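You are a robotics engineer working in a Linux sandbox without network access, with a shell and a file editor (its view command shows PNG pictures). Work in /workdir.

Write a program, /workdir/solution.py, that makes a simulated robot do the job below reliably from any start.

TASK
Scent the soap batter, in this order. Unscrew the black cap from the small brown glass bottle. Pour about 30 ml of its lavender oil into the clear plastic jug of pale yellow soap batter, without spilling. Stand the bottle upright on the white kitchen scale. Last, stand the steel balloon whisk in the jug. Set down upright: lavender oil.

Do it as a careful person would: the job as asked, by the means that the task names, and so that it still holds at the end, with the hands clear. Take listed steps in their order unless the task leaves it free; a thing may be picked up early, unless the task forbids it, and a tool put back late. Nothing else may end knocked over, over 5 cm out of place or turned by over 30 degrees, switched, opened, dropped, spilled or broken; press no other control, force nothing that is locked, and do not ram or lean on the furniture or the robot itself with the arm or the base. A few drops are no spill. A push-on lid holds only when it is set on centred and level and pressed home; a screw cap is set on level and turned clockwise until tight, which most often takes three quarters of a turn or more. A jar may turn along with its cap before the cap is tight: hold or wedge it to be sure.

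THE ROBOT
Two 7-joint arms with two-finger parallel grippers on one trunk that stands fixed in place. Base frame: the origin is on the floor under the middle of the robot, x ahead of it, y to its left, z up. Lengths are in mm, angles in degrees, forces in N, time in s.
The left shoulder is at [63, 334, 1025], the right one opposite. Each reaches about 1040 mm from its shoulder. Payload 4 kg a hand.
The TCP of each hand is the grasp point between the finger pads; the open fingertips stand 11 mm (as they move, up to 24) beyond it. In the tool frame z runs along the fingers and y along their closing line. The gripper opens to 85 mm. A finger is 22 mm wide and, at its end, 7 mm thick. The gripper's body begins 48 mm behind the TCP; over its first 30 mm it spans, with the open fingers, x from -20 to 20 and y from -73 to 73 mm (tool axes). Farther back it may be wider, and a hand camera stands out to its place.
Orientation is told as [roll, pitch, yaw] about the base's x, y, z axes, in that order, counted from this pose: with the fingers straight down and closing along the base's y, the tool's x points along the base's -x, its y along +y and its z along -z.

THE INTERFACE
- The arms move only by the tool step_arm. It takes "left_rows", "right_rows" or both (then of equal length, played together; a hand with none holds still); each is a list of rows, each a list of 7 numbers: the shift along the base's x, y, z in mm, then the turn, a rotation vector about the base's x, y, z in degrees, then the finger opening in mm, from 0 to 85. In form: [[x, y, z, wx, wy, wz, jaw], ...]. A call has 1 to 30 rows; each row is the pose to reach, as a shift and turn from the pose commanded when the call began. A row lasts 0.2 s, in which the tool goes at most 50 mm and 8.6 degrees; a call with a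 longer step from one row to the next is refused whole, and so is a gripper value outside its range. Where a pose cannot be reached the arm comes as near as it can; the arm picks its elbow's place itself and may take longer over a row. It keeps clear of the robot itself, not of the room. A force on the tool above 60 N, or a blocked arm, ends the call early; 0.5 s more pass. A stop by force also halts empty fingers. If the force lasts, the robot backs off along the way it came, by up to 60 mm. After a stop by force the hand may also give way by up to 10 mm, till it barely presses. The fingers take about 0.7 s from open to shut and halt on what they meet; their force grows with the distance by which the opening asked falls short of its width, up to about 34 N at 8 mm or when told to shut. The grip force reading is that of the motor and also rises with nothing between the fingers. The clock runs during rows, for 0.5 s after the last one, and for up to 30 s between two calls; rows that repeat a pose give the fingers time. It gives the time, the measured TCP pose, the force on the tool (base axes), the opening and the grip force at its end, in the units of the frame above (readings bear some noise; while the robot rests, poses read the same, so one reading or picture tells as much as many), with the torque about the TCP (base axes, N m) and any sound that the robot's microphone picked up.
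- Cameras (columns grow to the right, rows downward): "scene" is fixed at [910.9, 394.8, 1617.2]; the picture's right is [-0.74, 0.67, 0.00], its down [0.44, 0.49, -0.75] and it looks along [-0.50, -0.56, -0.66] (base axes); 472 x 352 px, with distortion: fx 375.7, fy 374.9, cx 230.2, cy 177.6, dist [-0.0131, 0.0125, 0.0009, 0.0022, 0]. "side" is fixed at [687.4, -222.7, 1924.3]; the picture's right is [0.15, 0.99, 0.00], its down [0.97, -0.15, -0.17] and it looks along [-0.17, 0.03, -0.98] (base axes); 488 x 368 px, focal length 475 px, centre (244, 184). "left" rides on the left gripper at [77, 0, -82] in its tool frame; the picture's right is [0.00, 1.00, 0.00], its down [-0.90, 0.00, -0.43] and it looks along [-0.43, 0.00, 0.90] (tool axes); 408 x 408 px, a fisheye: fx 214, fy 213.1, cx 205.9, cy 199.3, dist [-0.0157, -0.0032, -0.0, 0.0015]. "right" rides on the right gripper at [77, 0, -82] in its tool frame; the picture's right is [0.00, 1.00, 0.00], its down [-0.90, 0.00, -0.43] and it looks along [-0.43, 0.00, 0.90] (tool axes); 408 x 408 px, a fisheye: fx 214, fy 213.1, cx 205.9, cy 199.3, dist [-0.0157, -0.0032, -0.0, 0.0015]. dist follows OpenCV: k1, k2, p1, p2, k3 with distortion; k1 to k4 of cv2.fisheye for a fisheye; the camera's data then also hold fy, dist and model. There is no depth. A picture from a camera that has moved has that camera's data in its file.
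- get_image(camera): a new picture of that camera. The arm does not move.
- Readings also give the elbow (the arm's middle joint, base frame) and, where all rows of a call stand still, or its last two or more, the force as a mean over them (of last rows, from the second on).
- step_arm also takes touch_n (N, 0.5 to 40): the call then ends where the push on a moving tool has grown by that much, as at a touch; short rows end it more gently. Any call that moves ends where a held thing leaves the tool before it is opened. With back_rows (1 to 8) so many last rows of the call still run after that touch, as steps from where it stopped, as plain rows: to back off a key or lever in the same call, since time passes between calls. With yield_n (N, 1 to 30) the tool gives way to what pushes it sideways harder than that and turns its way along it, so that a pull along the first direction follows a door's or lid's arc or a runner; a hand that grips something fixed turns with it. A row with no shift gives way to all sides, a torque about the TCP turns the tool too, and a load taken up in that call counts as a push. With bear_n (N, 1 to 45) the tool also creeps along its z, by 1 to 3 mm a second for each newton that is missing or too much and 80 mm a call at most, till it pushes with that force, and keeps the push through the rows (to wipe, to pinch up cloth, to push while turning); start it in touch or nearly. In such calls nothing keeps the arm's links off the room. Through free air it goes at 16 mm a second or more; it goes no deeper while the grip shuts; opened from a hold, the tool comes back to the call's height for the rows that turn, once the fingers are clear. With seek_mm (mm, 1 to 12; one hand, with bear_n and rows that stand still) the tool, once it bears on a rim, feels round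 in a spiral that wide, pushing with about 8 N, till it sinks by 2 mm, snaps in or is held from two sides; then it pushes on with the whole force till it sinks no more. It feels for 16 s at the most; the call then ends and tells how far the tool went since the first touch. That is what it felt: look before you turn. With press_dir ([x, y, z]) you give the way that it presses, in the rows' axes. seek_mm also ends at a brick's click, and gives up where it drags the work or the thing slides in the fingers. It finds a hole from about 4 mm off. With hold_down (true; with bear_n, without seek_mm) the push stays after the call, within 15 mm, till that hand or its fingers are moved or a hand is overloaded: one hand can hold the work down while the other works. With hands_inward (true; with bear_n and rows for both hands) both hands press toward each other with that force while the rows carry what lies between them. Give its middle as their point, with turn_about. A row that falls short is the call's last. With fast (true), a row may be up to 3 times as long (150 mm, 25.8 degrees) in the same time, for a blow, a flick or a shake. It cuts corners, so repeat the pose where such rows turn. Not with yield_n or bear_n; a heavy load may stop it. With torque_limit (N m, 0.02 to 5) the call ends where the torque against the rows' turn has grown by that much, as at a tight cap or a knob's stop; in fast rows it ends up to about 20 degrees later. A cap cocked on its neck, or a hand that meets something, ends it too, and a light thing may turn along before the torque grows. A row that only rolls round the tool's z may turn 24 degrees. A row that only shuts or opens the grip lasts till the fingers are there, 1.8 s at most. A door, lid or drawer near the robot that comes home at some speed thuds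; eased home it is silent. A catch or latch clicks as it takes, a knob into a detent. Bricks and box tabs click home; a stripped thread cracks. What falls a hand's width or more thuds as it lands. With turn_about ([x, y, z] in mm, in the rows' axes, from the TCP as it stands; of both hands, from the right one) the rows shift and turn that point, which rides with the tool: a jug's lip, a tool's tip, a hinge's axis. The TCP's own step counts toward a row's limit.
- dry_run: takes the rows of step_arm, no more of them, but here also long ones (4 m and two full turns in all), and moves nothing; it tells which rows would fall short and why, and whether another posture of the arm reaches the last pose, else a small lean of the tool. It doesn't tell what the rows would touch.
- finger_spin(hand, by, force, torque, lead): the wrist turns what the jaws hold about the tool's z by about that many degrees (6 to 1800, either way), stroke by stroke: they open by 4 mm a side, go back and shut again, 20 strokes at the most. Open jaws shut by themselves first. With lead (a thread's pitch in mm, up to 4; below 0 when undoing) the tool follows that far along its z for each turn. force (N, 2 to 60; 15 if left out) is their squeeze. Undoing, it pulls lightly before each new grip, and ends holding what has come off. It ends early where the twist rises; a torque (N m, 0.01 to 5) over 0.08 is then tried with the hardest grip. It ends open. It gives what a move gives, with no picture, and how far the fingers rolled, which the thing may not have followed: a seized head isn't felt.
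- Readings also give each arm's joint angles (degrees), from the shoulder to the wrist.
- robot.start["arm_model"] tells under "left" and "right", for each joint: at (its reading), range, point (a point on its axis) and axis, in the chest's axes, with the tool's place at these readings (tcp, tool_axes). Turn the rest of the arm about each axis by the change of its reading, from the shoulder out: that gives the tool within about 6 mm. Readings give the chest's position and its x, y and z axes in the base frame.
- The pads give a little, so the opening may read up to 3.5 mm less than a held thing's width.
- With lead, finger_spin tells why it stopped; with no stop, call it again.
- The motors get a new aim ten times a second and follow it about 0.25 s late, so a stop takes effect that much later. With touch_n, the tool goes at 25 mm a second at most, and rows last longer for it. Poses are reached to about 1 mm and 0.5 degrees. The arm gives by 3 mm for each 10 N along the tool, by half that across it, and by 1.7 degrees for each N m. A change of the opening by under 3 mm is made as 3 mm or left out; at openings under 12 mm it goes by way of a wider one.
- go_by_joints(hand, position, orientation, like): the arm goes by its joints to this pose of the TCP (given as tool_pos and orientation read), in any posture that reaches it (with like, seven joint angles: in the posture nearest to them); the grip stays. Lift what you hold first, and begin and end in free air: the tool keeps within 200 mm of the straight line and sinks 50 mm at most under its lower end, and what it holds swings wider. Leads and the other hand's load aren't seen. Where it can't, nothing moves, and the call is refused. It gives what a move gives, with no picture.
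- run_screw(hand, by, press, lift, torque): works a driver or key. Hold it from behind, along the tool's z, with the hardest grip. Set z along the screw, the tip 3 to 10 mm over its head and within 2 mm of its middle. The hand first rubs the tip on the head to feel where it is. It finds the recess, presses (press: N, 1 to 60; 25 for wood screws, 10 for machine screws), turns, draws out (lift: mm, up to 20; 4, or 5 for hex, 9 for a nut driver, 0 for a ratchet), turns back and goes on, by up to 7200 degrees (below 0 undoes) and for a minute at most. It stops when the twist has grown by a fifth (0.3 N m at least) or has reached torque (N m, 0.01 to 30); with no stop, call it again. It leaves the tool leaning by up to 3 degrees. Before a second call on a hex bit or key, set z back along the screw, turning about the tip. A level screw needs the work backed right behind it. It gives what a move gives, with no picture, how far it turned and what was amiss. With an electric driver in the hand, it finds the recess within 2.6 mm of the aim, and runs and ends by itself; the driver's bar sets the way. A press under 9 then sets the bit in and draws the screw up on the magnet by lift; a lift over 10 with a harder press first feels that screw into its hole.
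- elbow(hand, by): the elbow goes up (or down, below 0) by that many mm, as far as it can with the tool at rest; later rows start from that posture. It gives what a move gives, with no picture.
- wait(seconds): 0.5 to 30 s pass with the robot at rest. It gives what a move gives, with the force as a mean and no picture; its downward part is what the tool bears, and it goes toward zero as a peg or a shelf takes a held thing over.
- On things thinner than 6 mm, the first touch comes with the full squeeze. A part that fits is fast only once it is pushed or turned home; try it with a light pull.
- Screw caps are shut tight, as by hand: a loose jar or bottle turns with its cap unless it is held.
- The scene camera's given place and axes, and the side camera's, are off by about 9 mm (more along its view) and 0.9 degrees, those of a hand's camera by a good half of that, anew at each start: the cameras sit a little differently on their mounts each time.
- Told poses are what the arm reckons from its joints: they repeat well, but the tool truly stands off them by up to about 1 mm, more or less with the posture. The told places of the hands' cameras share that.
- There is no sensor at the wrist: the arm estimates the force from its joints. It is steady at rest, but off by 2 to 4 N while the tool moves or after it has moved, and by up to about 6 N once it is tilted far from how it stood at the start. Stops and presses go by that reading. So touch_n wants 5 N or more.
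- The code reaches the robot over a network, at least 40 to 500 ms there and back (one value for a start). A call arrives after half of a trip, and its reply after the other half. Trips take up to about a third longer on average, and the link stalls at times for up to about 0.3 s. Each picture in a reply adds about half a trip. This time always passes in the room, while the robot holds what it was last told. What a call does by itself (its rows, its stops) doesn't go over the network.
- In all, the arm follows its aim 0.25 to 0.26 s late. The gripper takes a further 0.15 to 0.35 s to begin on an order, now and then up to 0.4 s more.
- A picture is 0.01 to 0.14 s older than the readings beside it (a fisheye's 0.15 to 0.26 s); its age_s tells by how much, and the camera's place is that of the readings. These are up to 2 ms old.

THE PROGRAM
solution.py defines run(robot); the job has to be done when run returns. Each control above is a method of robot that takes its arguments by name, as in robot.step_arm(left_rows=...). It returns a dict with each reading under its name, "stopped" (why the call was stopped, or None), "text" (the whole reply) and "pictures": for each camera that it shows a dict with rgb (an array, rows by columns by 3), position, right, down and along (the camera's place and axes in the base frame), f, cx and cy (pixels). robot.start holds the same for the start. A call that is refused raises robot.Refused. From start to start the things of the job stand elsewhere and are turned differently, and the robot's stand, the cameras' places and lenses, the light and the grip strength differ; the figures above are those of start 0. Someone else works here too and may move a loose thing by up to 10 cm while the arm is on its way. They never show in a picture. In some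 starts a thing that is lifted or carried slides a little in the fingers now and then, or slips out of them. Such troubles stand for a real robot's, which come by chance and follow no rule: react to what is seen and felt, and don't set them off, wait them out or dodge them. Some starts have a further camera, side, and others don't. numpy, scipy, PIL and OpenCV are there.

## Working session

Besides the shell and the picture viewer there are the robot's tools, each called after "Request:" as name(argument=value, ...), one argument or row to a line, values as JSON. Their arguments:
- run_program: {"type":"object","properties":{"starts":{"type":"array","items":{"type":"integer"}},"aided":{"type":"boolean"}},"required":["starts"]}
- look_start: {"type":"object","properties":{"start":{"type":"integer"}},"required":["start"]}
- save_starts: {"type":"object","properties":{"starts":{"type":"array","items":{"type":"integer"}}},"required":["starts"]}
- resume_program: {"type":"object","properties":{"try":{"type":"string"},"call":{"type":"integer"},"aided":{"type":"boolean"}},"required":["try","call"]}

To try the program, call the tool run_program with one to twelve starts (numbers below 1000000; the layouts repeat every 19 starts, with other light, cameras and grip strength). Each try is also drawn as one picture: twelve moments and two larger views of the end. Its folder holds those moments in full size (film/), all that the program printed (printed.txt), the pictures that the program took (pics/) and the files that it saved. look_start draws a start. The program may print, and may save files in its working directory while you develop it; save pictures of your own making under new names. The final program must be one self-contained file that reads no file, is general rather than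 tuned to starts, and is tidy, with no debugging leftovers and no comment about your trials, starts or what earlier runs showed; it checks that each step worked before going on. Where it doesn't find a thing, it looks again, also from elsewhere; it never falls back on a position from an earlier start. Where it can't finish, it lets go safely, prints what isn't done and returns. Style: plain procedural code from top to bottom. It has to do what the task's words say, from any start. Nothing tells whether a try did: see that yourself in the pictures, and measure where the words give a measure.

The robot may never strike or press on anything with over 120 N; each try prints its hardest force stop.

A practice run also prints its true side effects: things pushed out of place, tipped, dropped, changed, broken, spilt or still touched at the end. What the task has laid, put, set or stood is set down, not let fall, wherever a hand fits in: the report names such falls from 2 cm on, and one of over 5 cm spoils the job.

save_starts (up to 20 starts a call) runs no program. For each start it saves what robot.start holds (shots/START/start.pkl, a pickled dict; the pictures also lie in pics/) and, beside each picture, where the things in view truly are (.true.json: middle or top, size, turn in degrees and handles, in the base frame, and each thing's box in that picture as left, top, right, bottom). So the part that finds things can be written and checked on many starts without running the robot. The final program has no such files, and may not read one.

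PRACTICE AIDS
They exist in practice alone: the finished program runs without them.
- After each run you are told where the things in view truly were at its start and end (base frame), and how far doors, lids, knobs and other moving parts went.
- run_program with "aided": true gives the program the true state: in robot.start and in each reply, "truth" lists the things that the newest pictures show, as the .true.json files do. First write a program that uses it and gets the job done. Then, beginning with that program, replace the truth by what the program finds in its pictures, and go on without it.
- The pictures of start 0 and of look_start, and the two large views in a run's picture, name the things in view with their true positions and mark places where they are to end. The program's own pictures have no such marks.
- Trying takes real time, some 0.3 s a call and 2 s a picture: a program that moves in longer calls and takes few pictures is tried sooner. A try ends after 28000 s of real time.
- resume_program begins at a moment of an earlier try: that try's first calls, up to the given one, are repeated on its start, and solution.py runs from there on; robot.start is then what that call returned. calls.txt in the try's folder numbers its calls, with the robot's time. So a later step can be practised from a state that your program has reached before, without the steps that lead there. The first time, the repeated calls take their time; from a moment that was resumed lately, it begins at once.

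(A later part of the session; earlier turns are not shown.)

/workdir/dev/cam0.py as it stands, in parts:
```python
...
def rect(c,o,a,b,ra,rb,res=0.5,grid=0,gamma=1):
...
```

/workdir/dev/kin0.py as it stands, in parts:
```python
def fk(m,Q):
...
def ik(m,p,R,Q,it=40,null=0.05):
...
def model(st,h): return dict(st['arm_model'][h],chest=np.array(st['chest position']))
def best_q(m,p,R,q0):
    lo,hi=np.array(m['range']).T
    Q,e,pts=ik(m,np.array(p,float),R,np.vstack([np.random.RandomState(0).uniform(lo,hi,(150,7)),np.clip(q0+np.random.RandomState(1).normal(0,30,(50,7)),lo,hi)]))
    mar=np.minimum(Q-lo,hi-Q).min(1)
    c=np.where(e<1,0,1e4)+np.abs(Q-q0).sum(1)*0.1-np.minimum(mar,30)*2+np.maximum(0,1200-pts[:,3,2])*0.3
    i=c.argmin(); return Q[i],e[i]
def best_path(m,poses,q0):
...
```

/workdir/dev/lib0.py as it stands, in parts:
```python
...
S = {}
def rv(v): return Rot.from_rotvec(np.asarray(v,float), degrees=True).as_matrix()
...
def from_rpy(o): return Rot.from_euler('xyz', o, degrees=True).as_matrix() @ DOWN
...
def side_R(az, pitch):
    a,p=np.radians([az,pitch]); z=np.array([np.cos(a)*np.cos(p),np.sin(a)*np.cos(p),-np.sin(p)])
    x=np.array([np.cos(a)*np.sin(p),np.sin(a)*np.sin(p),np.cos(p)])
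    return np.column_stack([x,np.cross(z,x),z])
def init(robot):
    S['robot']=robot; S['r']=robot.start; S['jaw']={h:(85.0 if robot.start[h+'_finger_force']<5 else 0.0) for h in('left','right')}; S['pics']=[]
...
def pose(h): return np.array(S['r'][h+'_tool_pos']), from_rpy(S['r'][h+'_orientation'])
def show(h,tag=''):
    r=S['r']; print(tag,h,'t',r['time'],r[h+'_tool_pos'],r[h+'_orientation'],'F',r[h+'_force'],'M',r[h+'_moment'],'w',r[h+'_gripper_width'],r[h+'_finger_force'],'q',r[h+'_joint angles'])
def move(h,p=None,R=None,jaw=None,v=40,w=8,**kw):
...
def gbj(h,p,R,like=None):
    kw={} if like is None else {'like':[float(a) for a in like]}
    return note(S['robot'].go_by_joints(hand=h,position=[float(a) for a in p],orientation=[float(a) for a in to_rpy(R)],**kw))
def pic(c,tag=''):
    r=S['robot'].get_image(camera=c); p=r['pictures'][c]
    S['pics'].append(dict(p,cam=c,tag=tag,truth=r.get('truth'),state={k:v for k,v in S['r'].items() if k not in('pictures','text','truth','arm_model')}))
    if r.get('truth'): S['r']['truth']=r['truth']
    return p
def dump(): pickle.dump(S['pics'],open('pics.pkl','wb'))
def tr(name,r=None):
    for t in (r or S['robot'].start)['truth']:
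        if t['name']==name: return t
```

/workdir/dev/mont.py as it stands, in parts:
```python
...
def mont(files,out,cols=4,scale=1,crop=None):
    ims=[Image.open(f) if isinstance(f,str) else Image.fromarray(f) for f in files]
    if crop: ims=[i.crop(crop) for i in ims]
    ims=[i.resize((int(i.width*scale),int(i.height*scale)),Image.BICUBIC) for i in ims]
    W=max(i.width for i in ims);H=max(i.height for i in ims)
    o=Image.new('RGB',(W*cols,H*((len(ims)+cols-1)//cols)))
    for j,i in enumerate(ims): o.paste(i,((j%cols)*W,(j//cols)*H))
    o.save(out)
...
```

View /workdir/dev/a.png

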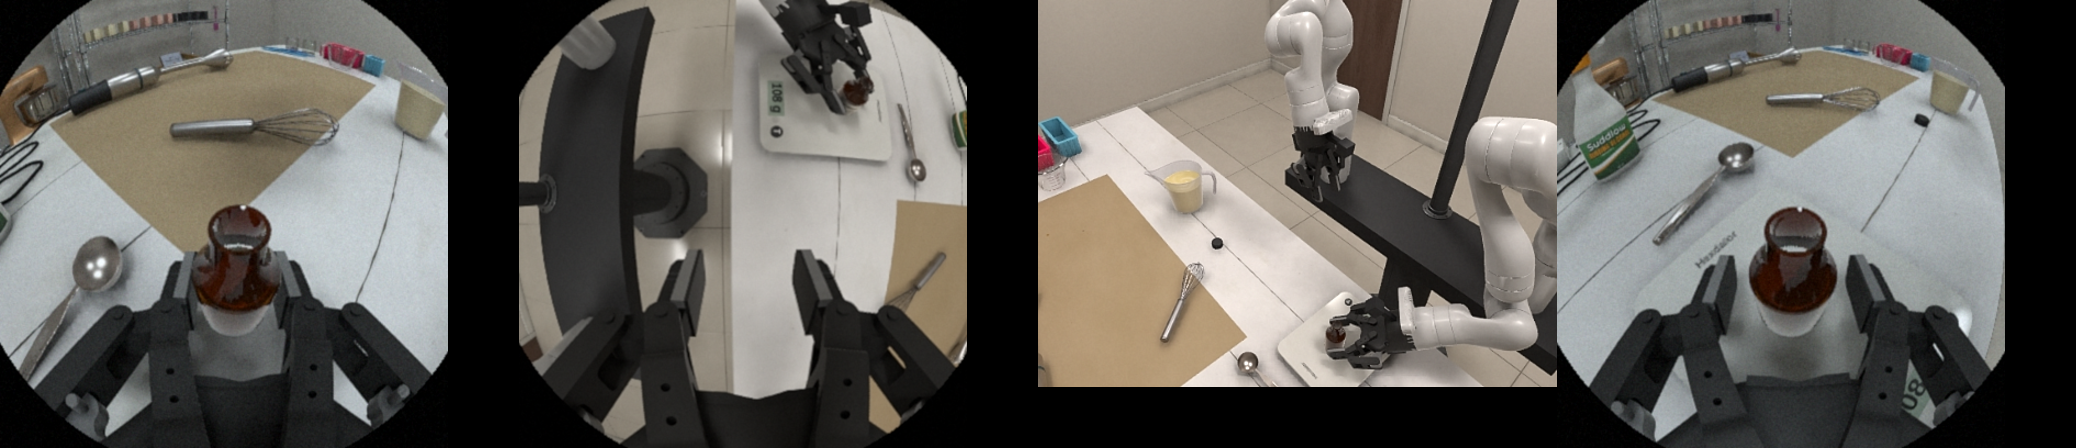

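Request:
resume_program(
  try="005_start0",
  call=56,
  aided=true,
)

```text
start 0: the program ran to its end; ended at 170 s after 35 calls; force stops 0; side effects: lavender oil tipped; lavender oil is still touched; picture: runs/006_start0/film.png
truly, at the start (base frame, mm): lavender oil bottle middle [614.0, -8.0, 842.0], turned -10.0 degrees; plastic funnel jug middle [536.0, -471.0, 860.0], turned 142.0 degrees; kitchen scale pan top [548.0, 130.0, 818.0], turned -90.0 degrees; large balloon whisk middle [719.0, -181.0, 817.0], turned -144.0 degrees; kitchen scale tare button middle [444.0, 75.0, 819.0], slid to -0.0 (shut 0.0, open 2.0); kitchen scale middle [530.0, 130.0, 809.0], turned -90.0 degrees; lavender oil bottle cap middle [614.0, -8.0, 880.0], turned -10.0 degrees
truly, at the end (base frame, mm): lavender oil bottle middle [485.0, -489.0, 986.0], turned -66.0 degrees; plastic funnel jug middle [533.0, -470.0, 860.0], turned 151.0 degrees; kitchen scale pan top [548.0, 130.0, 818.0], turned -90.0 degrees; large balloon whisk middle [719.0, -181.0, 817.0], turned -144.0 degrees; lavender oil bottle cap middle [559.0, -279.0, 807.0], turned 3.0 degrees
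truly, parts that move: kitchen scale tare button slides from 0 (shut) to 2 (open) mm: -0 at the start, -0 to -0 on the way, -0 at the end; alcohol spray bottle trigger turns from 0 (shut) to 20 (open) degrees: -0 at the start, -0 to -0 on the way, -0 at the end
l's z of: [40.0, -360.0]"]
    {'name': 'lavender oil bottle', 'centre': [484.0, -488.0, 967.0], 'size': [40.0, 40.0, 85.0], 'yaw': -39.0, 'tilt': 65, 'foot_top_z': [923.0, 1010.0]}
70 left t 157.9 [482.6, -484.1, 970.3] [81.3, 18.2, 178.5] F [-2.3, 2.1, 3.1] M [0.34, -0.28, 0.24] w 38.8 32.3 q [29.5, 93.1, -92.5, 52.6, -124.1, -10.6, 147.0]
["left joints allow a turn about the tool's z of: [40.0, -360.0]"]
    {'name': 'lavender oil bottle', 'centre': [483.0, -489.0, 970.0], 'size': [40.0, 40.0, 85.0], 'yaw': -44.0, 'tilt': 70, 'foot_top_z': [929.0, 1010.0]}
74 left t 160.0 [482.9, -483.9, 972.1] [83.4, 14.3, 179.1] F [-0.7, 2.6, 1.5] M [0.18, -0.29, -0.01] w 38.8 32.2 q [29.5, 94.6, -94.3, 52.2, -131.7, -10.4, 152.8]
["left joints allow a turn about the tool's z of: [40.0, -360.0]"]
    {'name': 'lavender oil bottle', 'centre': [483.0, -489.0, 972.0], 'size': [40.0, 40.0, 85.0], 'yaw': -48.0, 'tilt': 74, 'foot_top_z': [933.0, 1010.0]}
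78 left t 162.2 [481.9, -484.7, 973.8] [84.8, 10.6, 179.7] F [-2.0, 0.7, -1.7] M [-0.21, -0.38, 0.15] w 38.8 32.3 q [29.6, 95.8, -96.1, 52.3, -132.6, -10.2, 151.8]
["left joints allow a turn about the tool's z of: [40.0, -360.0]"]
    {'name': 'lavender oil bottle', 'centre': [483.0, -490.0, 974.0], 'size': [40.0, 40.0, 85.0], 'yaw': -52.0, 'tilt': 78, 'foot_top_z': [938.0, 1010.0]}
82 left t 164.4 [483.5, -484.4, 978.9] [86.7, 7.4, 179.8] F [-1.2, 2.7, -2.7] M [-0.27, -0.31, 0.08] w 38.8 31.8 q [29.8, 97.8, -100.2, 51.8, -133.1, -11.2, 152.9]
["left joints allow a turn about the tool's z of: [40.0, -360.0]"]
    {'name': 'lavender oil bottle', 'centre': [484.0, -490.0, 980.0], 'size': [40.0, 40.0, 85.0], 'yaw': -57.0, 'tilt': 82, 'foot_top_z': [946.0, 1013.0]}
86 left t 166.6 [482.7, -483.6, 982.6] [88.4, 3.4, -180.0] F [-0.2, 0.8, -1.4] M [-0.22, -0.28, -0.01] w 38.8 32.2 q [29.9, 99.4, -102.9, 52.0, -133.9, -11.2, 152.5]
["left joints allow a turn about the tool's z of: [40.0, -360.0]"]
    {'name': 'lavender oil bottle', 'centre': [484.0, -489.0, 983.0], 'size': [40.0, 40.0, 85.0], 'yaw': -62.0, 'tilt': 86, 'foot_top_z': [952.0, 1014.0]}
90 left t 168.7 [484.6, -483.8, 985.6] [90.0, 0.2, -179.9] F [0.2, -0.2, -1.7] M [-0.22, -0.19, -0.14] w 38.8 31.6 q [30.4, 101.1, -106.1, 51.5, -134.6, -11.8, 153.0]
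["left joints allow a turn about the tool's z of: [40.0, -360.0]"]
    {'name': 'lavender oil bottle', 'centre': [485.0, -489.0, 986.0], 'size': [40.0, 40.0, 85.0], 'yaw': -66.0, 'tilt': 90, 'foot_top_z': [957.0, 1014.0]}
```

```bash
cd /workdir && head -8 runs/006_start0/printed.txt | cut -c1-250; python3 -c "
import pickle,sys; sys.path.insert(0,'dev'); from mont import mont
P=pickle.load(open('runs/006_start0/pics.pkl','rb'))
mont([p['rgb'] for p in P[3:] if p['cam']=='left'],'dev/a.png',4,1.6,(60,80,360,340))
mont([p['rgb'] for p in P[3:] if p['cam']=='right'],'dev/b.png',4,1.6,(50,80,350,340))"
```

```text
plan [-96.  57. -36. 102. -46.  71. 141.] 2.5019935298473423e-13
goto right t 135.2 [420.7, -569.7, 959.5] [-1.2, 79.8, -139.0] F [2.0, 0.8, 1.5] M [-0.32, -0.33, 0.27] w 45.6 0.1 q [-95.5, 57.1, -35.6, 102.1, -46.2, 70.9, 140.9]
(array([  72.21170911,   59.7947765 ,   34.30968557,   58.04344219,
       -103.41997507,   22.14805974,   81.24937457]), array([  49.05607015,   74.19740807,   -2.53551269,   52.071712  ,
       -131.26839189,   56.5546461 ,   36.04366191]), np.float64(1.077156752075316e-06), np.float64(43.73160810995972))
 left t 143.8 [513.3, -469.6, 993.5] [0.1, 65.1, 115.0] F [-3.9, 3.6, -0.9] M [-0.22, -0.38, 0.14] w 38.8 31.9 q [50.8, 58.7, -18.8, 56.7, -112.0, -3.1, 128.3]
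20 left t 147.1 [500.4, -475.6, 978.6] [40.8, 58.3, 151.5] F [-1.9, 4.0, -1.4] M [-0.19, -0.23, 0.0] w 38.8 31.7 q [40.9, 65.3, -40.1, 55.8, -120.3, -3.8, 136.3]
["left joints allow a turn about the tool's z of: [50.0, -360.0]"]
```

View /workdir/dev/a.png

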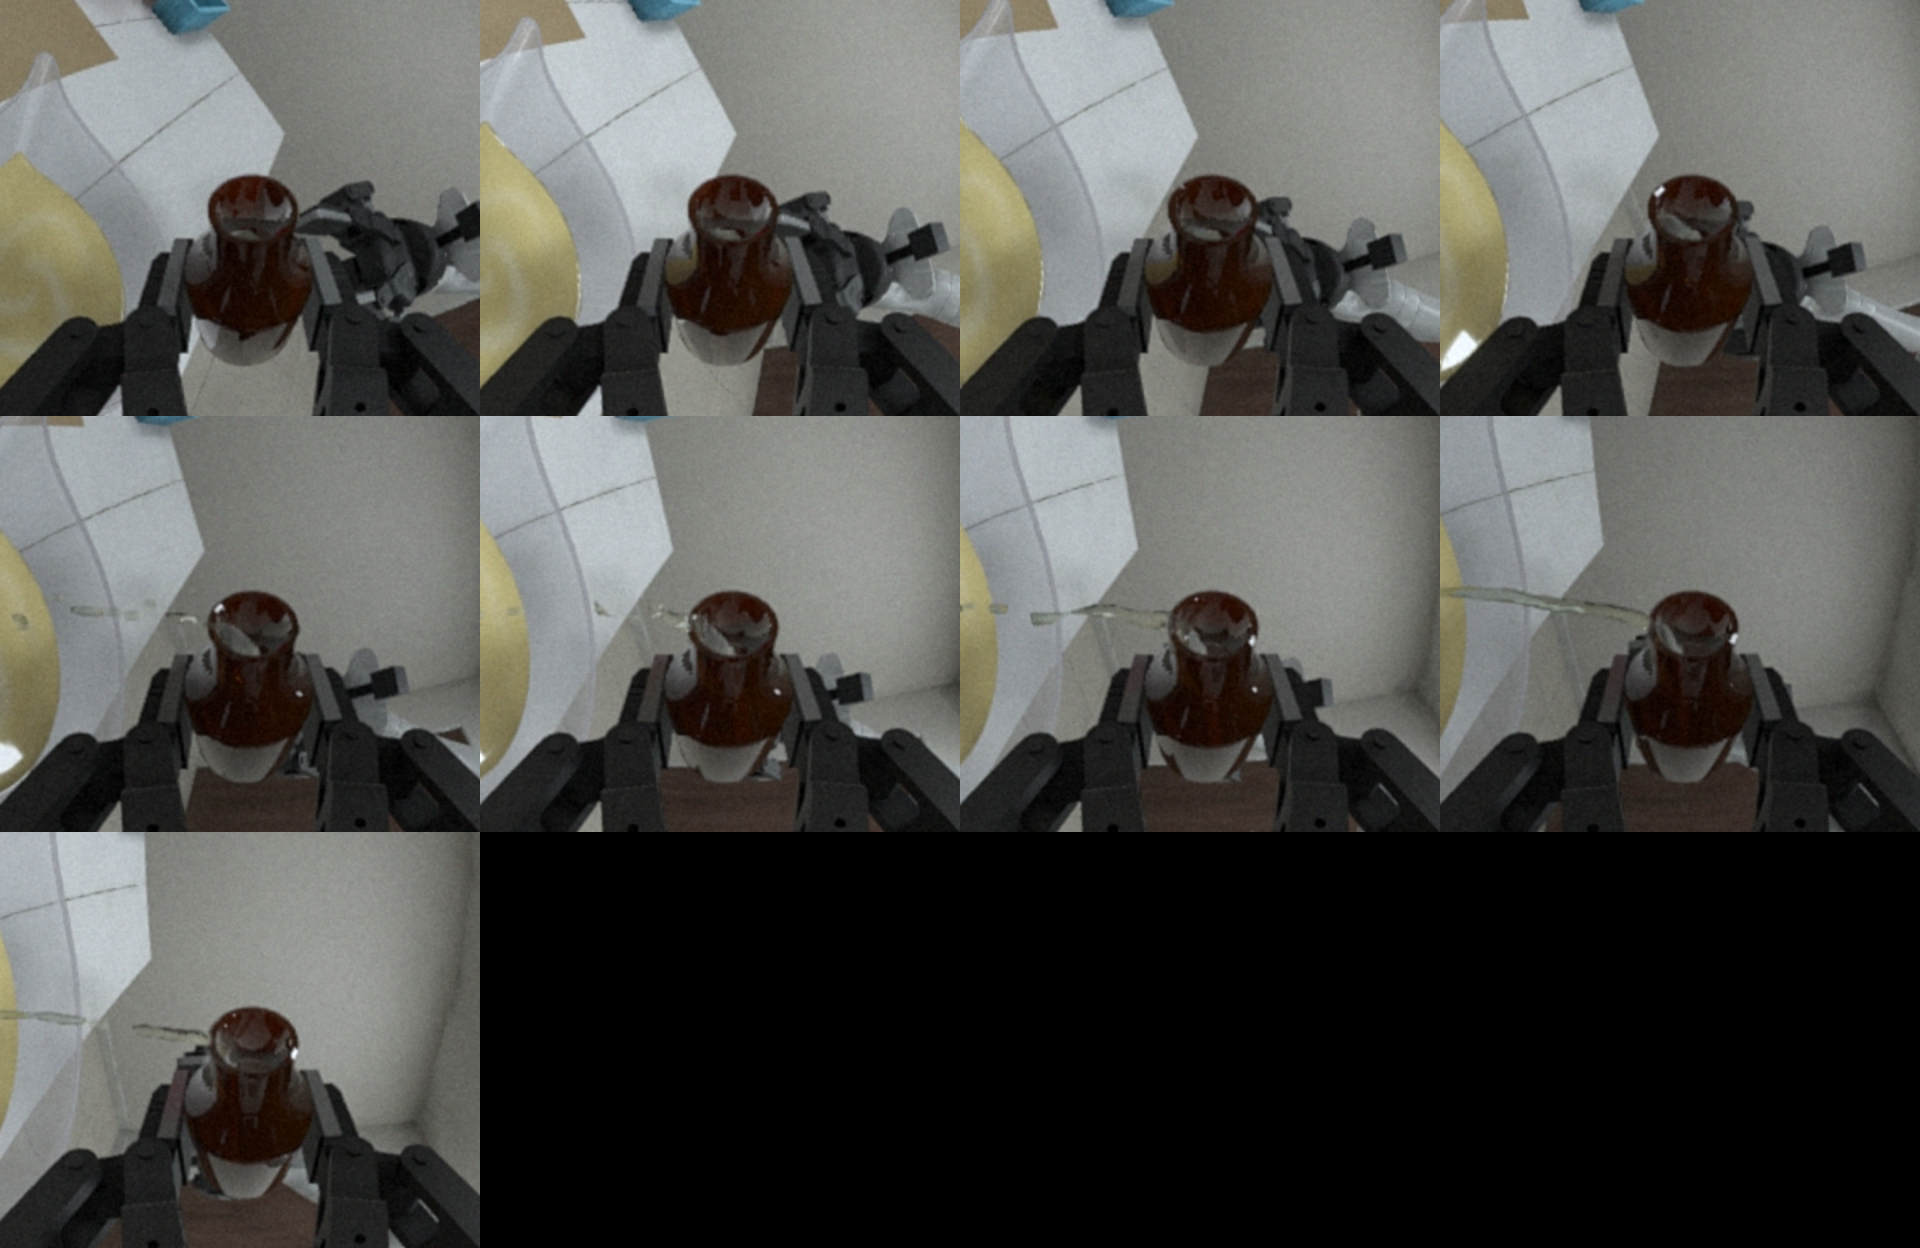

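View /workdir/dev/b.png

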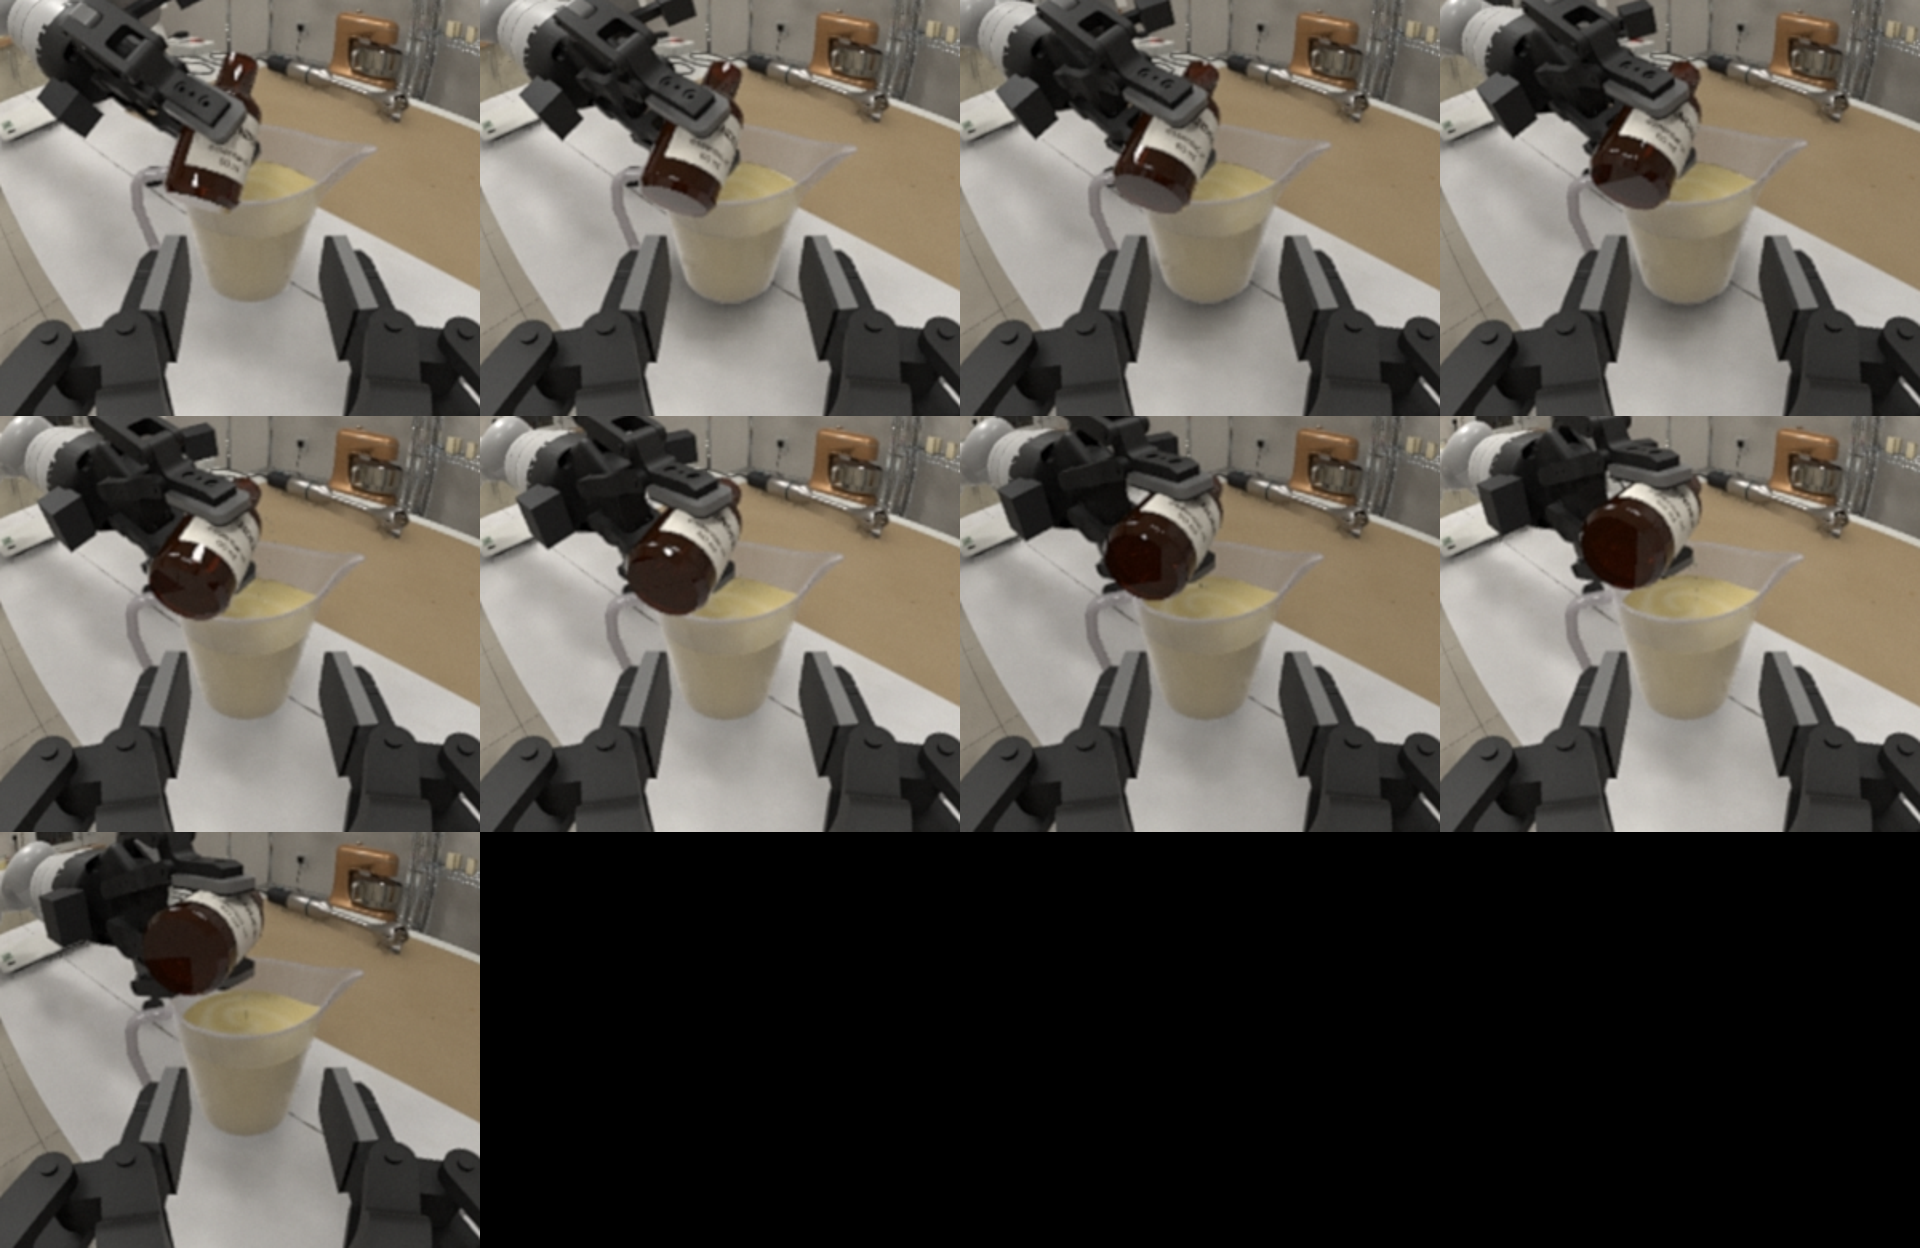

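```bash
cd /workdir && cat >> dev/kin0.py <<'E'
def goto(h,p,R):
    m=model(S['robot'].start,h); q,e=best_q(m,p,R,np.array(S['r'][h+'_joint angles'])); print('plan',q.round(),e)
    r=gbj(h,p,R,q); show(h,'goto'); return r
def things():
    for t in S['r']['truth']:
        if t['name']=='lavender oil bottle': print('   ',t)
CAM=np.array([77,0,-82.])
E
cat > dev/e6.py <<'E'
def run(robot):
    init(robot)
    p0,R0=pose('left'); bot=R0.T@(np.array([548.3,129,1031-42.5])-p0)
    R=side_R(-60,25); B=np.array([560,0,900.])
    move('right',[380,-200,1100],jaw=85)
    move('left',B-R@bot,R,v=20)
    for az,el,dist,pitch in ((40,0,110,-5),(40,10,110,5),(40,20,110,20),(70,20,110,20),(70,8,110,10),(70,35,120,35)):
        Rr=side_R(az,pitch); c=B+[0,0,55]-dist*side_R(az,el)[:,2]
        try:
            if el==0: goto('right',c-Rr@CAM-60*Rr[:,2]+[0,0,50],Rr)
            move('right',c-Rr@CAM-25*side_R(az,el)[:,2]+[0,0,0],Rr,v=20); show('right'); pic('right')
        except robot.Refused as e: print(e)
    dump()
E
sed -i 's/B=np.array(\[560,0,900.\])/B=np.array([560,0,960.])/' dev/e6.py; cat dev/lib0.py dev/kin0.py dev/e6.py > solution.py
```

```text
(no output)
```

Request:
resume_program(
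  try="005_start0",
  call=56,
  aided=true,
)

```text
start 0: the program ran to its end; ended at 150 s after 13 calls; force stops 0; side effects: lavender oil is still touched; picture: runs/007_start0/film.png
truly, at the start (base frame, mm): lavender oil bottle middle [614.0, -8.0, 842.0], turned -10.0 degrees; plastic funnel jug middle [536.0, -471.0, 860.0], turned 142.0 degrees; kitchen scale pan top [548.0, 130.0, 818.0], turned -90.0 degrees; large balloon whisk middle [719.0, -181.0, 817.0], turned -144.0 degrees; kitchen scale tare button middle [444.0, 75.0, 819.0], slid to -0.0 (shut 0.0, open 2.0); kitchen scale middle [530.0, 130.0, 809.0], turned -90.0 degrees; lavender oil bottle cap middle [614.0, -8.0, 880.0], turned -10.0 degrees
truly, at the end (base frame, mm): lavender oil bottle middle [560.0, 1.0, 1002.0], turned -14.0 degrees; plastic funnel jug middle [536.0, -471.0, 860.0], turned 142.0 degrees; kitchen scale pan top [548.0, 130.0, 818.0], turned -90.0 degrees; large balloon whisk middle [719.0, -181.0, 817.0], turned -144.0 degrees; kitchen scale tare button middle [444.0, 75.0, 819.0], slid to -0.0 (shut 0.0, open 2.0); kitchen scale middle [530.0, 130.0, 809.0], turned -90.0 degrees; steel measuring tablespoon middle [692.0, 89.0, 804.0], turned -82.0 degrees; lavender oil bottle cap middle [559.0, -279.0, 807.0], turned 3.0 degrees; alcohol spray bottle trigger middle [860.0, 180.0, 980.0], turned to -0.0 degrees (shut 0.0, open 20.0); alcohol spray bottle middle [860.0, 150.0, 912.0], turned -90.0 degrees
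truly, parts that move: kitchen scale tare button slides from 0 (shut) to 2 (open) mm: -0 at the start, -0 to -0 on the way, -0 at the end; alcohol spray bottle trigger turns from 0 (shut) to 20 (open) degrees: -0 at the start, -0 to -0 on the way, -0 at the end
plan [  -1.   65.  -29.  145.   28. -109.   37.] 20.119898567929788
it found no way there; nothing moved
 right t 141.1 [515.4, -37.3, 954.9] [-0.3, 85.0, -140.3] F [3.0, 0.4, 0.5] M [-0.22, -0.45, 0.31] w 85.1 0.0 q [-23.6, 98.8, -80.6, 143.6, 7.5, -80.8, 92.3]
 right t 142.9 [502.1, -49.3, 961.6] [0.6, 70.2, -139.6] F [2.6, 1.9, 1.6] M [-0.51, -0.24, 0.13] w 85.1 0.0 q [-23.7, 77.2, -87.4, 143.9, -23.3, -76.3, 82.3]
 right t 145.7 [534.0, -71.4, 961.0] [0.1, 69.9, -109.7] F [2.6, -0.2, 0.0] M [-0.22, -0.2, 0.38] w 85.1 0.1 q [-45.9, 70.2, -76.5, 118.7, -30.4, 2.0, 109.4]
 right t 147.3 [536.9, -62.1, 943.5] [-0.7, 80.2, -110.7] F [2.6, -0.4, -0.4] M [-0.23, -0.33, 0.53] w 85.1 0.1 q [-47.2, 89.2, -80.5, 119.4, -22.6, -2.7, 116.0]
 right t 149.6 [526.8, -89.9, 988.0] [0.2, 55.0, -109.8] F [2.8, 2.0, 0.9] M [-0.5, -0.04, 0.4] w 85.1 0.2 q [-41.0, 41.7, -62.9, 113.6, -37.1, 19.7, 97.7]
```

```bash
cd /workdir && python3 -c "
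import pickle,sys; sys.path.insert(0,'dev'); from mont import mont; from cam0 import *
P=pickle.load(open('runs/007_start0/pics.pkl','rb'))+pickle.load(open('runs/003_start0/pics.pkl','rb'))[1:3]
ims=[]
for p in P:
    b=np.array([t for t in p['truth'] if t['name']=='lavender oil bottle'][0]['centre'])-[0,0,42.5]
    d=b-p['position']; d[2]=0; d/=np.linalg.norm(d)
    ims.append(rect(p,b,np.cross(d,[0,0,1]),[0,0,-1],(-40,40),(-100,20),0.22,20,.6))
mont(ims,'dev/a.png',4)"
```

```text
(no output)
```

View /workdir/dev/a.png

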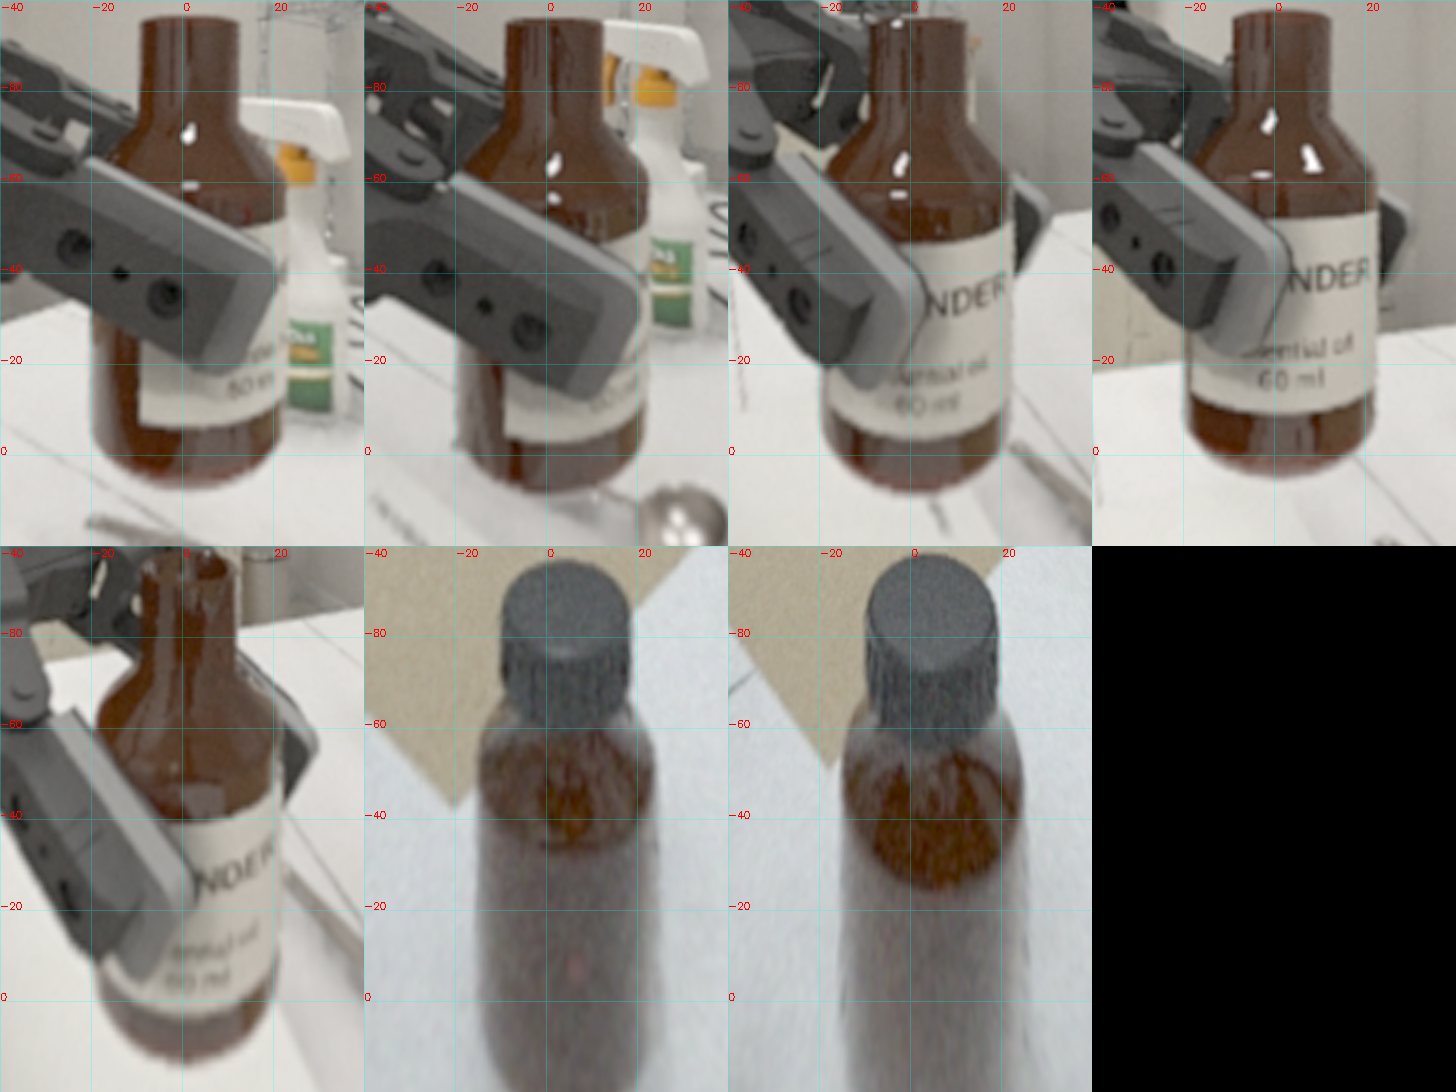

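```bash
cd /workdir && cat > dev/e7.py <<'E'
def run(robot):
    init(robot); log=[]
    def lg(h,tag): log.append((h,tag,np.array(S['r'][h+'_joint angles']),*pose(h),S['r']['time']))
    w=tr('large balloon whisk'); c=np.array(w['centre']); y=np.radians(w['yaw']); u=np.array([np.cos(y),np.sin(y),0])
    J=tr('plastic funnel jug'); jy=np.radians(J['yaw']); j=np.array(J['centre'])+5*np.array([np.cos(jy),np.sin(jy),0])
    goto('left',[550,150,1050],side_R(-40,25)); lg('left','j')
    m=model(robot.start,'left'); q=ik(m,np.array([550,150,1050.]),side_R(-40,25),[20,20,0,120,0,-40,0])[0][0]; gbj('left',[550,150,1050],side_R(-40,25),q); lg('left','j')
    rs=np.random.RandomState(0)
    for k in range(24):
        p,R=pose('left'); 
        if k%2: move('left',np.array([550,150,1070])+rs.uniform(-50,50,3),R)
        else: move('left',p,rv(rs.uniform(-15,15,3))@side_R(-40,25))
        lg('left','s')
    g=c-60*u; R=from_rpy([0,0,w['yaw']])
    goto('right',[g[0],g[1],930],R); pic('right','w'); lg('right','j')
    move('right',[g[0],g[1],860],R,jaw=45); pic('right','w'); lg('right','s')
    move('right',[g[0],g[1],827],R,v=10); move('right',jaw=0); show('right'); pic('right','w'); lg('right','s')
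    p0,R0=pose('right'); ax=R0.T@(u*np.cos(.087)+[0,0,.087]); tip=R0.T@(c-p0)+ax*103; print('tip',tip,ax)
    move('right',[g[0],g[1],950],R,v=20); pic('right','w'); lg('right','s'); print(tr('large balloon whisk',S['r']))
    def at(az,lean,z,off):
        R=side_R(az,lean+5); return np.array([j[0],j[1],z])+side_R(az,0)[:,2]*off-R@(tip-23*ax),R
    m=model(robot.start,'right')
    for az in range(-120,120,30): print(az,best_path(m,[at(az,10,1000,0),at(az,10,830,0),at(az,30,830,0)],np.array(S['r']['right_joint angles'])))
    goto('right',*at(-30,10,1000,0)); pic('right','w'); print(tr('large balloon whisk',S['r'])); lg('right','j')
    move('right',*at(-30,10,850,0),v=20); lg('right','s'); show('right'); pic('right','w')
    move('right',*at(-30,10,815,0),touch_n=6); show('right'); pic('scene'); print(tr('large balloon whisk',S['r'])); print(pose('right')[0]+pose('right')[1]@tip)
    move('right',pose('right')[0]+[0,0,1]);move('right',jaw=40);  pic('right','w'); print(tr('large balloon whisk',S['r']))
    p,R=pose('right'); move('right',p-80*R[:,2],v=15); pic('right','w'); print(tr('large balloon whisk',S['r']))
    robot.wait(seconds=5); pic('scene'); print(tr('large balloon whisk',S['r']))
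    dump(); pickle.dump(log,open('log.pkl','wb'))
E
cat dev/lib0.py dev/kin0.py dev/e7.py > solution.py
```

```text
(no output)
```

Request:
run_program(
  starts=[0],
  aided=true,
)

```text
start 0: the program crashed; ended at 56 s after 27 calls; force stops 0; side effects: none; picture: runs/008_start0/film.png
truly, at the start (base frame, mm): lavender oil bottle middle [614.0, -8.0, 842.0], turned -10.0 degrees; plastic funnel jug middle [536.0, -471.0, 860.0], turned 142.0 degrees; kitchen scale pan top [548.0, 130.0, 818.0], turned -90.0 degrees; large balloon whisk middle [719.0, -181.0, 817.0], turned -144.0 degrees; kitchen scale tare button middle [444.0, 75.0, 819.0], slid to -0.0 (shut 0.0, open 2.0); kitchen scale middle [530.0, 130.0, 809.0], turned -90.0 degrees; lavender oil bottle cap middle [614.0, -8.0, 880.0], turned -10.0 degrees
truly, at the end (base frame, mm): lavender oil bottle middle [614.0, -8.0, 842.0], turned -10.0 degrees; plastic funnel jug middle [536.0, -471.0, 860.0], turned 142.0 degrees; kitchen scale pan top [548.0, 130.0, 818.0], turned -90.0 degrees; large balloon whisk middle [719.0, -181.0, 817.0], turned -144.0 degrees; kitchen scale middle [530.0, 130.0, 809.0], turned -90.0 degrees; kitchen scale tare button middle [444.0, 75.0, 819.0], slid to -0.0 (shut 0.0, open 2.0); lavender oil bottle cap middle [614.0, -8.0, 880.0], turned -10.0 degrees; steel measuring tablespoon middle [692.0, 89.0, 804.0], turned -82.0 degrees; alcohol spray bottle middle [860.0, 150.0, 912.0], turned -90.0 degrees
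truly, parts that move: kitchen scale tare button slides from 0 (shut) to 2 (open) mm: -0 at the start, -0 to -0 on the way, -0 at the end
plan [  -1.   13.   -1.  132. -118.   41.  146.] 2.7969488480704146e-13
goto left t 6.9 [549.6, 150.0, 1050.1] [-0.4, 65.1, 139.5] F [-1.5, 3.0, 1.1] M [-0.13, -0.22, -0.29] w 85.1 0.0 q [2.0, 12.5, 2.7, 131.9, -118.1, 42.4, 145.3]
plan [175. -74. 131.   2.  49. 106.  22.] 196.78095456431086
Traceback (most recent call last):
  File "solution.py", line 106, in run
    goto('right',[g[0],g[1],930],R); pic('right','w'); lg('right','j')
    ~~~~^^^^^^^^^^^^^^^^^^^^^^^^^^^
  File "solution.py", line 87, in goto
    r=gbj(h,p,R,q); show(h,'goto'); return r
  File "solution.py", line 37, in gbj
    return note(S['robot'].go_by_joints(hand=h,position=[float(a) for a in p],orientation=[float(a) for a in to_rpy(R)],**kw))
                ~~~~~~~~~~~~~~~~~~~~~~~^^^^^^^^^^^^^^^^^^^^^^^^^^^^^^^^^^^^^^^^^^^^^^^^^^^^^^^^^^^^^^^^^^^^^^^^^^^^^^^^^^^^^^
Refused: it found no way there; nothing moved
```

```bash
cd /workdir && sed -i 's/at(-30,/at(90,/g; s/^    g=c-60\*u/    move("left",[550,250,1150]); g=c-60*u/' dev/e7.py && cat dev/lib0.py dev/kin0.py dev/e7.py > solution.py
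```

```text
(no output)
```

Request:
run_program(
  starts=[3],
  aided=true,
)

```text
start 3: the program crashed; ended at 73 s after 37 calls; force stops 0; side effects: whisk large is still touched; picture: runs/009_start3/film.png
truly, at the start (base frame, mm): lavender oil bottle middle [515.0, -17.0, 842.0], turned 62.0 degrees; plastic funnel jug middle [353.0, -72.0, 860.0], turned -93.0 degrees; kitchen scale pan top [448.0, 130.0, 818.0], turned -90.0 degrees; large balloon whisk middle [609.0, -236.0, 817.0], turned 54.0 degrees; kitchen scale tare button middle [344.0, 75.0, 819.0], slid to -0.0 (shut 0.0, open 2.0); lavender oil bottle cap middle [515.0, -17.0, 880.0], turned 62.0 degrees; kitchen scale middle [430.0, 130.0, 809.0], turned -90.0 degrees; steel measuring tablespoon middle [592.0, 89.0, 804.0], turned -82.0 degrees
truly, at the end (base frame, mm): lavender oil bottle middle [515.0, -17.0, 842.0], turned 62.0 degrees; plastic funnel jug middle [353.0, -72.0, 860.0], turned -93.0 degrees; kitchen scale pan top [448.0, 130.0, 818.0], turned -90.0 degrees; large balloon whisk middle [610.0, -236.0, 940.0], turned 54.0 degrees; kraft paper sheet middle [786.0, -394.0, 800.0], its own corners [[561.0, -16.0, 800.0], [551.0, -766.0, 800.0], [1011.0, -773.0, 800.0], [1021.0, -23.0, 800.0]], 100% lying open; lavender oil bottle cap middle [515.0, -17.0, 880.0], turned 62.0 degrees; alcohol spray bottle middle [760.0, 150.0, 912.0], turned -90.0 degrees; blender shaft middle [909.0, -333.0, 829.0], turned 79.0 degrees; steel measuring tablespoon middle [592.0, 89.0, 804.0], turned -82.0 degrees; kitchen scale middle [430.0, 130.0, 809.0], turned -90.0 degrees; stick blender middle [951.0, -129.0, 825.0], turned 79.0 degrees; turbo button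 middle [951.0, -128.0, 848.0], slid to -0.0 (shut 0.0, open 2.0); kitchen scale tare button middle [344.0, 75.0, 819.0], slid to -0.0 (shut 0.0, open 2.0); blend button middle [957.0, -102.0, 847.0], slid to -0.0 (shut 0.0, open 2.0)
truly, parts that move: kitchen scale tare button slides from 0 (shut) to 2 (open) mm: -0 at the start, -0 to -0 on the way, -0 at the end; turbo button slides from 0 (shut) to 2 (open) mm: -0 at the start, -0 to -0 on the way, -0 at the end; blend button slides from 0 (shut) to 2 (open) mm: -0 at the start, -0 to -0 on the way, -0 at the end; mixing disc turns from 0 (shut) to 360 (open) degrees: 0 at the start, 0 to 0 on the way, 0 at the end
91 ]), array([  90.845139  ,   31.61858645,   32.18580807,  120.28506252,
         54.42199235,   50.26117431, -135.072571  ]), np.float64(1.70976904314337e-07), np.float64(24.71493748425928))
0 (array([-37.58679728, -54.5377328 , -67.9045566 , 129.8731614 ,
        -1.65916896,  10.80648865, -49.63309872]), array([ -67.25190668,  -44.4784358 , -103.27513972,  133.97814897,
         -1.62182371,   -4.84521291,  -54.92105874]), np.float64(5.109479681689332e-07), np.float64(3.656681637491772))
30 (array([  75.09797379,  -12.8387152 ,   10.13073863,  145.        ,
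        123.8964399 ,   43.06061814, -140.39546473]), array([  45.76414295,   17.90040335,   -4.47623212,  145.        ,
        153.03950214,   40.47437035, -169.51966823]), np.float64(175.4302198632954), np.float64(0.0))
60 (array([  15.84002548,   -7.98567458,    6.95355422,  144.13527425,
       -108.69580175,   51.96646469, -175.        ]), array([  14.16593815,   19.47617769,  -14.63369541,  143.6703927 ,
       -141.40651331,   37.99100833, -175.        ]), np.float64(247.9800592072361), np.float64(0.0))
90 (array([ 10.45575371,   9.70161731,  15.08937445, 125.79574303,
       101.90285828, -84.21637593, -44.76320587]), array([ 26.9193897 ,  24.20430305,  15.91946461, 131.60853293,
        92.94032438, -59.41184455, -30.3484652 ]), np.float64(1.553799214271666e-06), np.float64(8.924221808103596))
plan [ 10.  10.  15. 126. 102. -84. -45.] 2.986699755005677e-13
Traceback (most recent call last):
  File "solution.py", line 115, in run
    goto('right',*at(90,10,1000,0)); pic('right','w'); print(tr('large balloon whisk',S['r'])); lg('right','j')
    ~~~~^^^^^^^^^^^^^^^^^^^^^^^^^^^
  File "solution.py", line 87, in goto
    r=gbj(h,p,R,q); show(h,'goto'); return r
  File "solution.py", line 37, in gbj
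    return note(S['robot'].go_by_joints(hand=h,position=[float(a) for a in p],orientation=[float(a) for a in to_rpy(R)],**kw))
                ~~~~~~~~~~~~~~~~~~~~~~~^^^^^^^^^^^^^^^^^^^^^^^^^^^^^^^^^^^^^^^^^^^^^^^^^^^^^^^^^^^^^^^^^^^^^^^^^^^^^^^^^^^^^^
Refused: it found no way there; nothing moved
```

```bash
cd /workdir && head -8 runs/009_start3/printed.txt | cut -c1-230; tail -2 runs/009_start3/calls.txt; python3 - <<'E'
s=open('dev/e7.py').read()
s=s.replace("goto('right',*at(90,10,1000,0));","travel('right',*at(90,10,1000,0));").replace("    for az in range(-120,120,30)","    for az in []")
s+='''
def travel(h,p,R):
    m=model(S['robot'].start,h); q0=np.array(S['r'][h+'_joint angles']); q,e=best_q(m,p,R,q0)
    rs=np.random.RandomState(0); lo,hi=np.array(m['range']).T; t=np.linspace(0,1,12)[:,None]
    for k in range(1000):
        v=np.clip((q+q0)/2+rs.normal(0,k*0.2,7),lo+5,hi-5); Q=np.vstack([q0+(v-q0)*t,v+(q-v)*t]); P,Rs,pts,_=fk(m,Q)
        if P[2:,2].min()>960 and (P-160*Rs[:,:,0])[2:,2].min()>950 and P[:,0].min()>250: break
    print(k,q0,v,q,P[::3].round())
    for i in (5,11,17,23): gbj(h,P[i],Rs[i],Q[i]); show(h); print(Q[i].round())
    move(h,p,R)
'''
open('dev/e7.py','w').write(s)
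E
cat dev/lib0.py dev/kin0.py dev/e7.py > solution.py
```

```text
plan [ -16.   14.  -19.  131. -121.   37.  149.] 2.921837146461563e-13
goto left t 7.0 [550.4, 150.2, 1050.1] [-0.4, 65.1, 139.4] F [0.9, -1.5, 0.1] M [0.21, -0.21, 0.21] w 85.1 0.1 q [-15.9, 13.7, -18.3, 131.2, -120.2, 37.7, 149.2]
plan [   8.   33.    5.   82.   -3.   64. -128.] 2.2777083777941683e-13
goto right t 66.1 [573.6, -284.3, 930.0] [0.2, -0.1, 53.8] F [0.4, -0.7, -0.7] M [0.07, -0.12, 0.11] w 85.1 0.0 q [9.7, 33.5, 8.2, 82.3, -5.2, 64.6, -126.8]
 right t 69.9 [573.1, -284.3, 826.7] [0.2, -0.2, 53.8] F [3.1, -0.2, 0.4] M [-0.07, 0.39, 0.22] w 17.6 31.0 q [8.4, 41.1, 6.0, 89.8, -5.5, 49.4, -126.5]
tip [-1.62785172e+02 -9.00067528e-02  1.30692804e+00] [-0.99650943  0.00376897 -0.08350939]
{'name': 'large balloon whisk', 'centre': [610.0, -236.0, 940.0], 'size': [206.0, 46.0, 47.0], 'yaw': 54.0, 'tilt': 19, 'foot_top_z': [903.0, 977.0]}
-120 (array([-175.        ,   55.34562473,   92.34759139,  105.37840877,
35 71.9 s step_arm
36 72.0 s get_image
```

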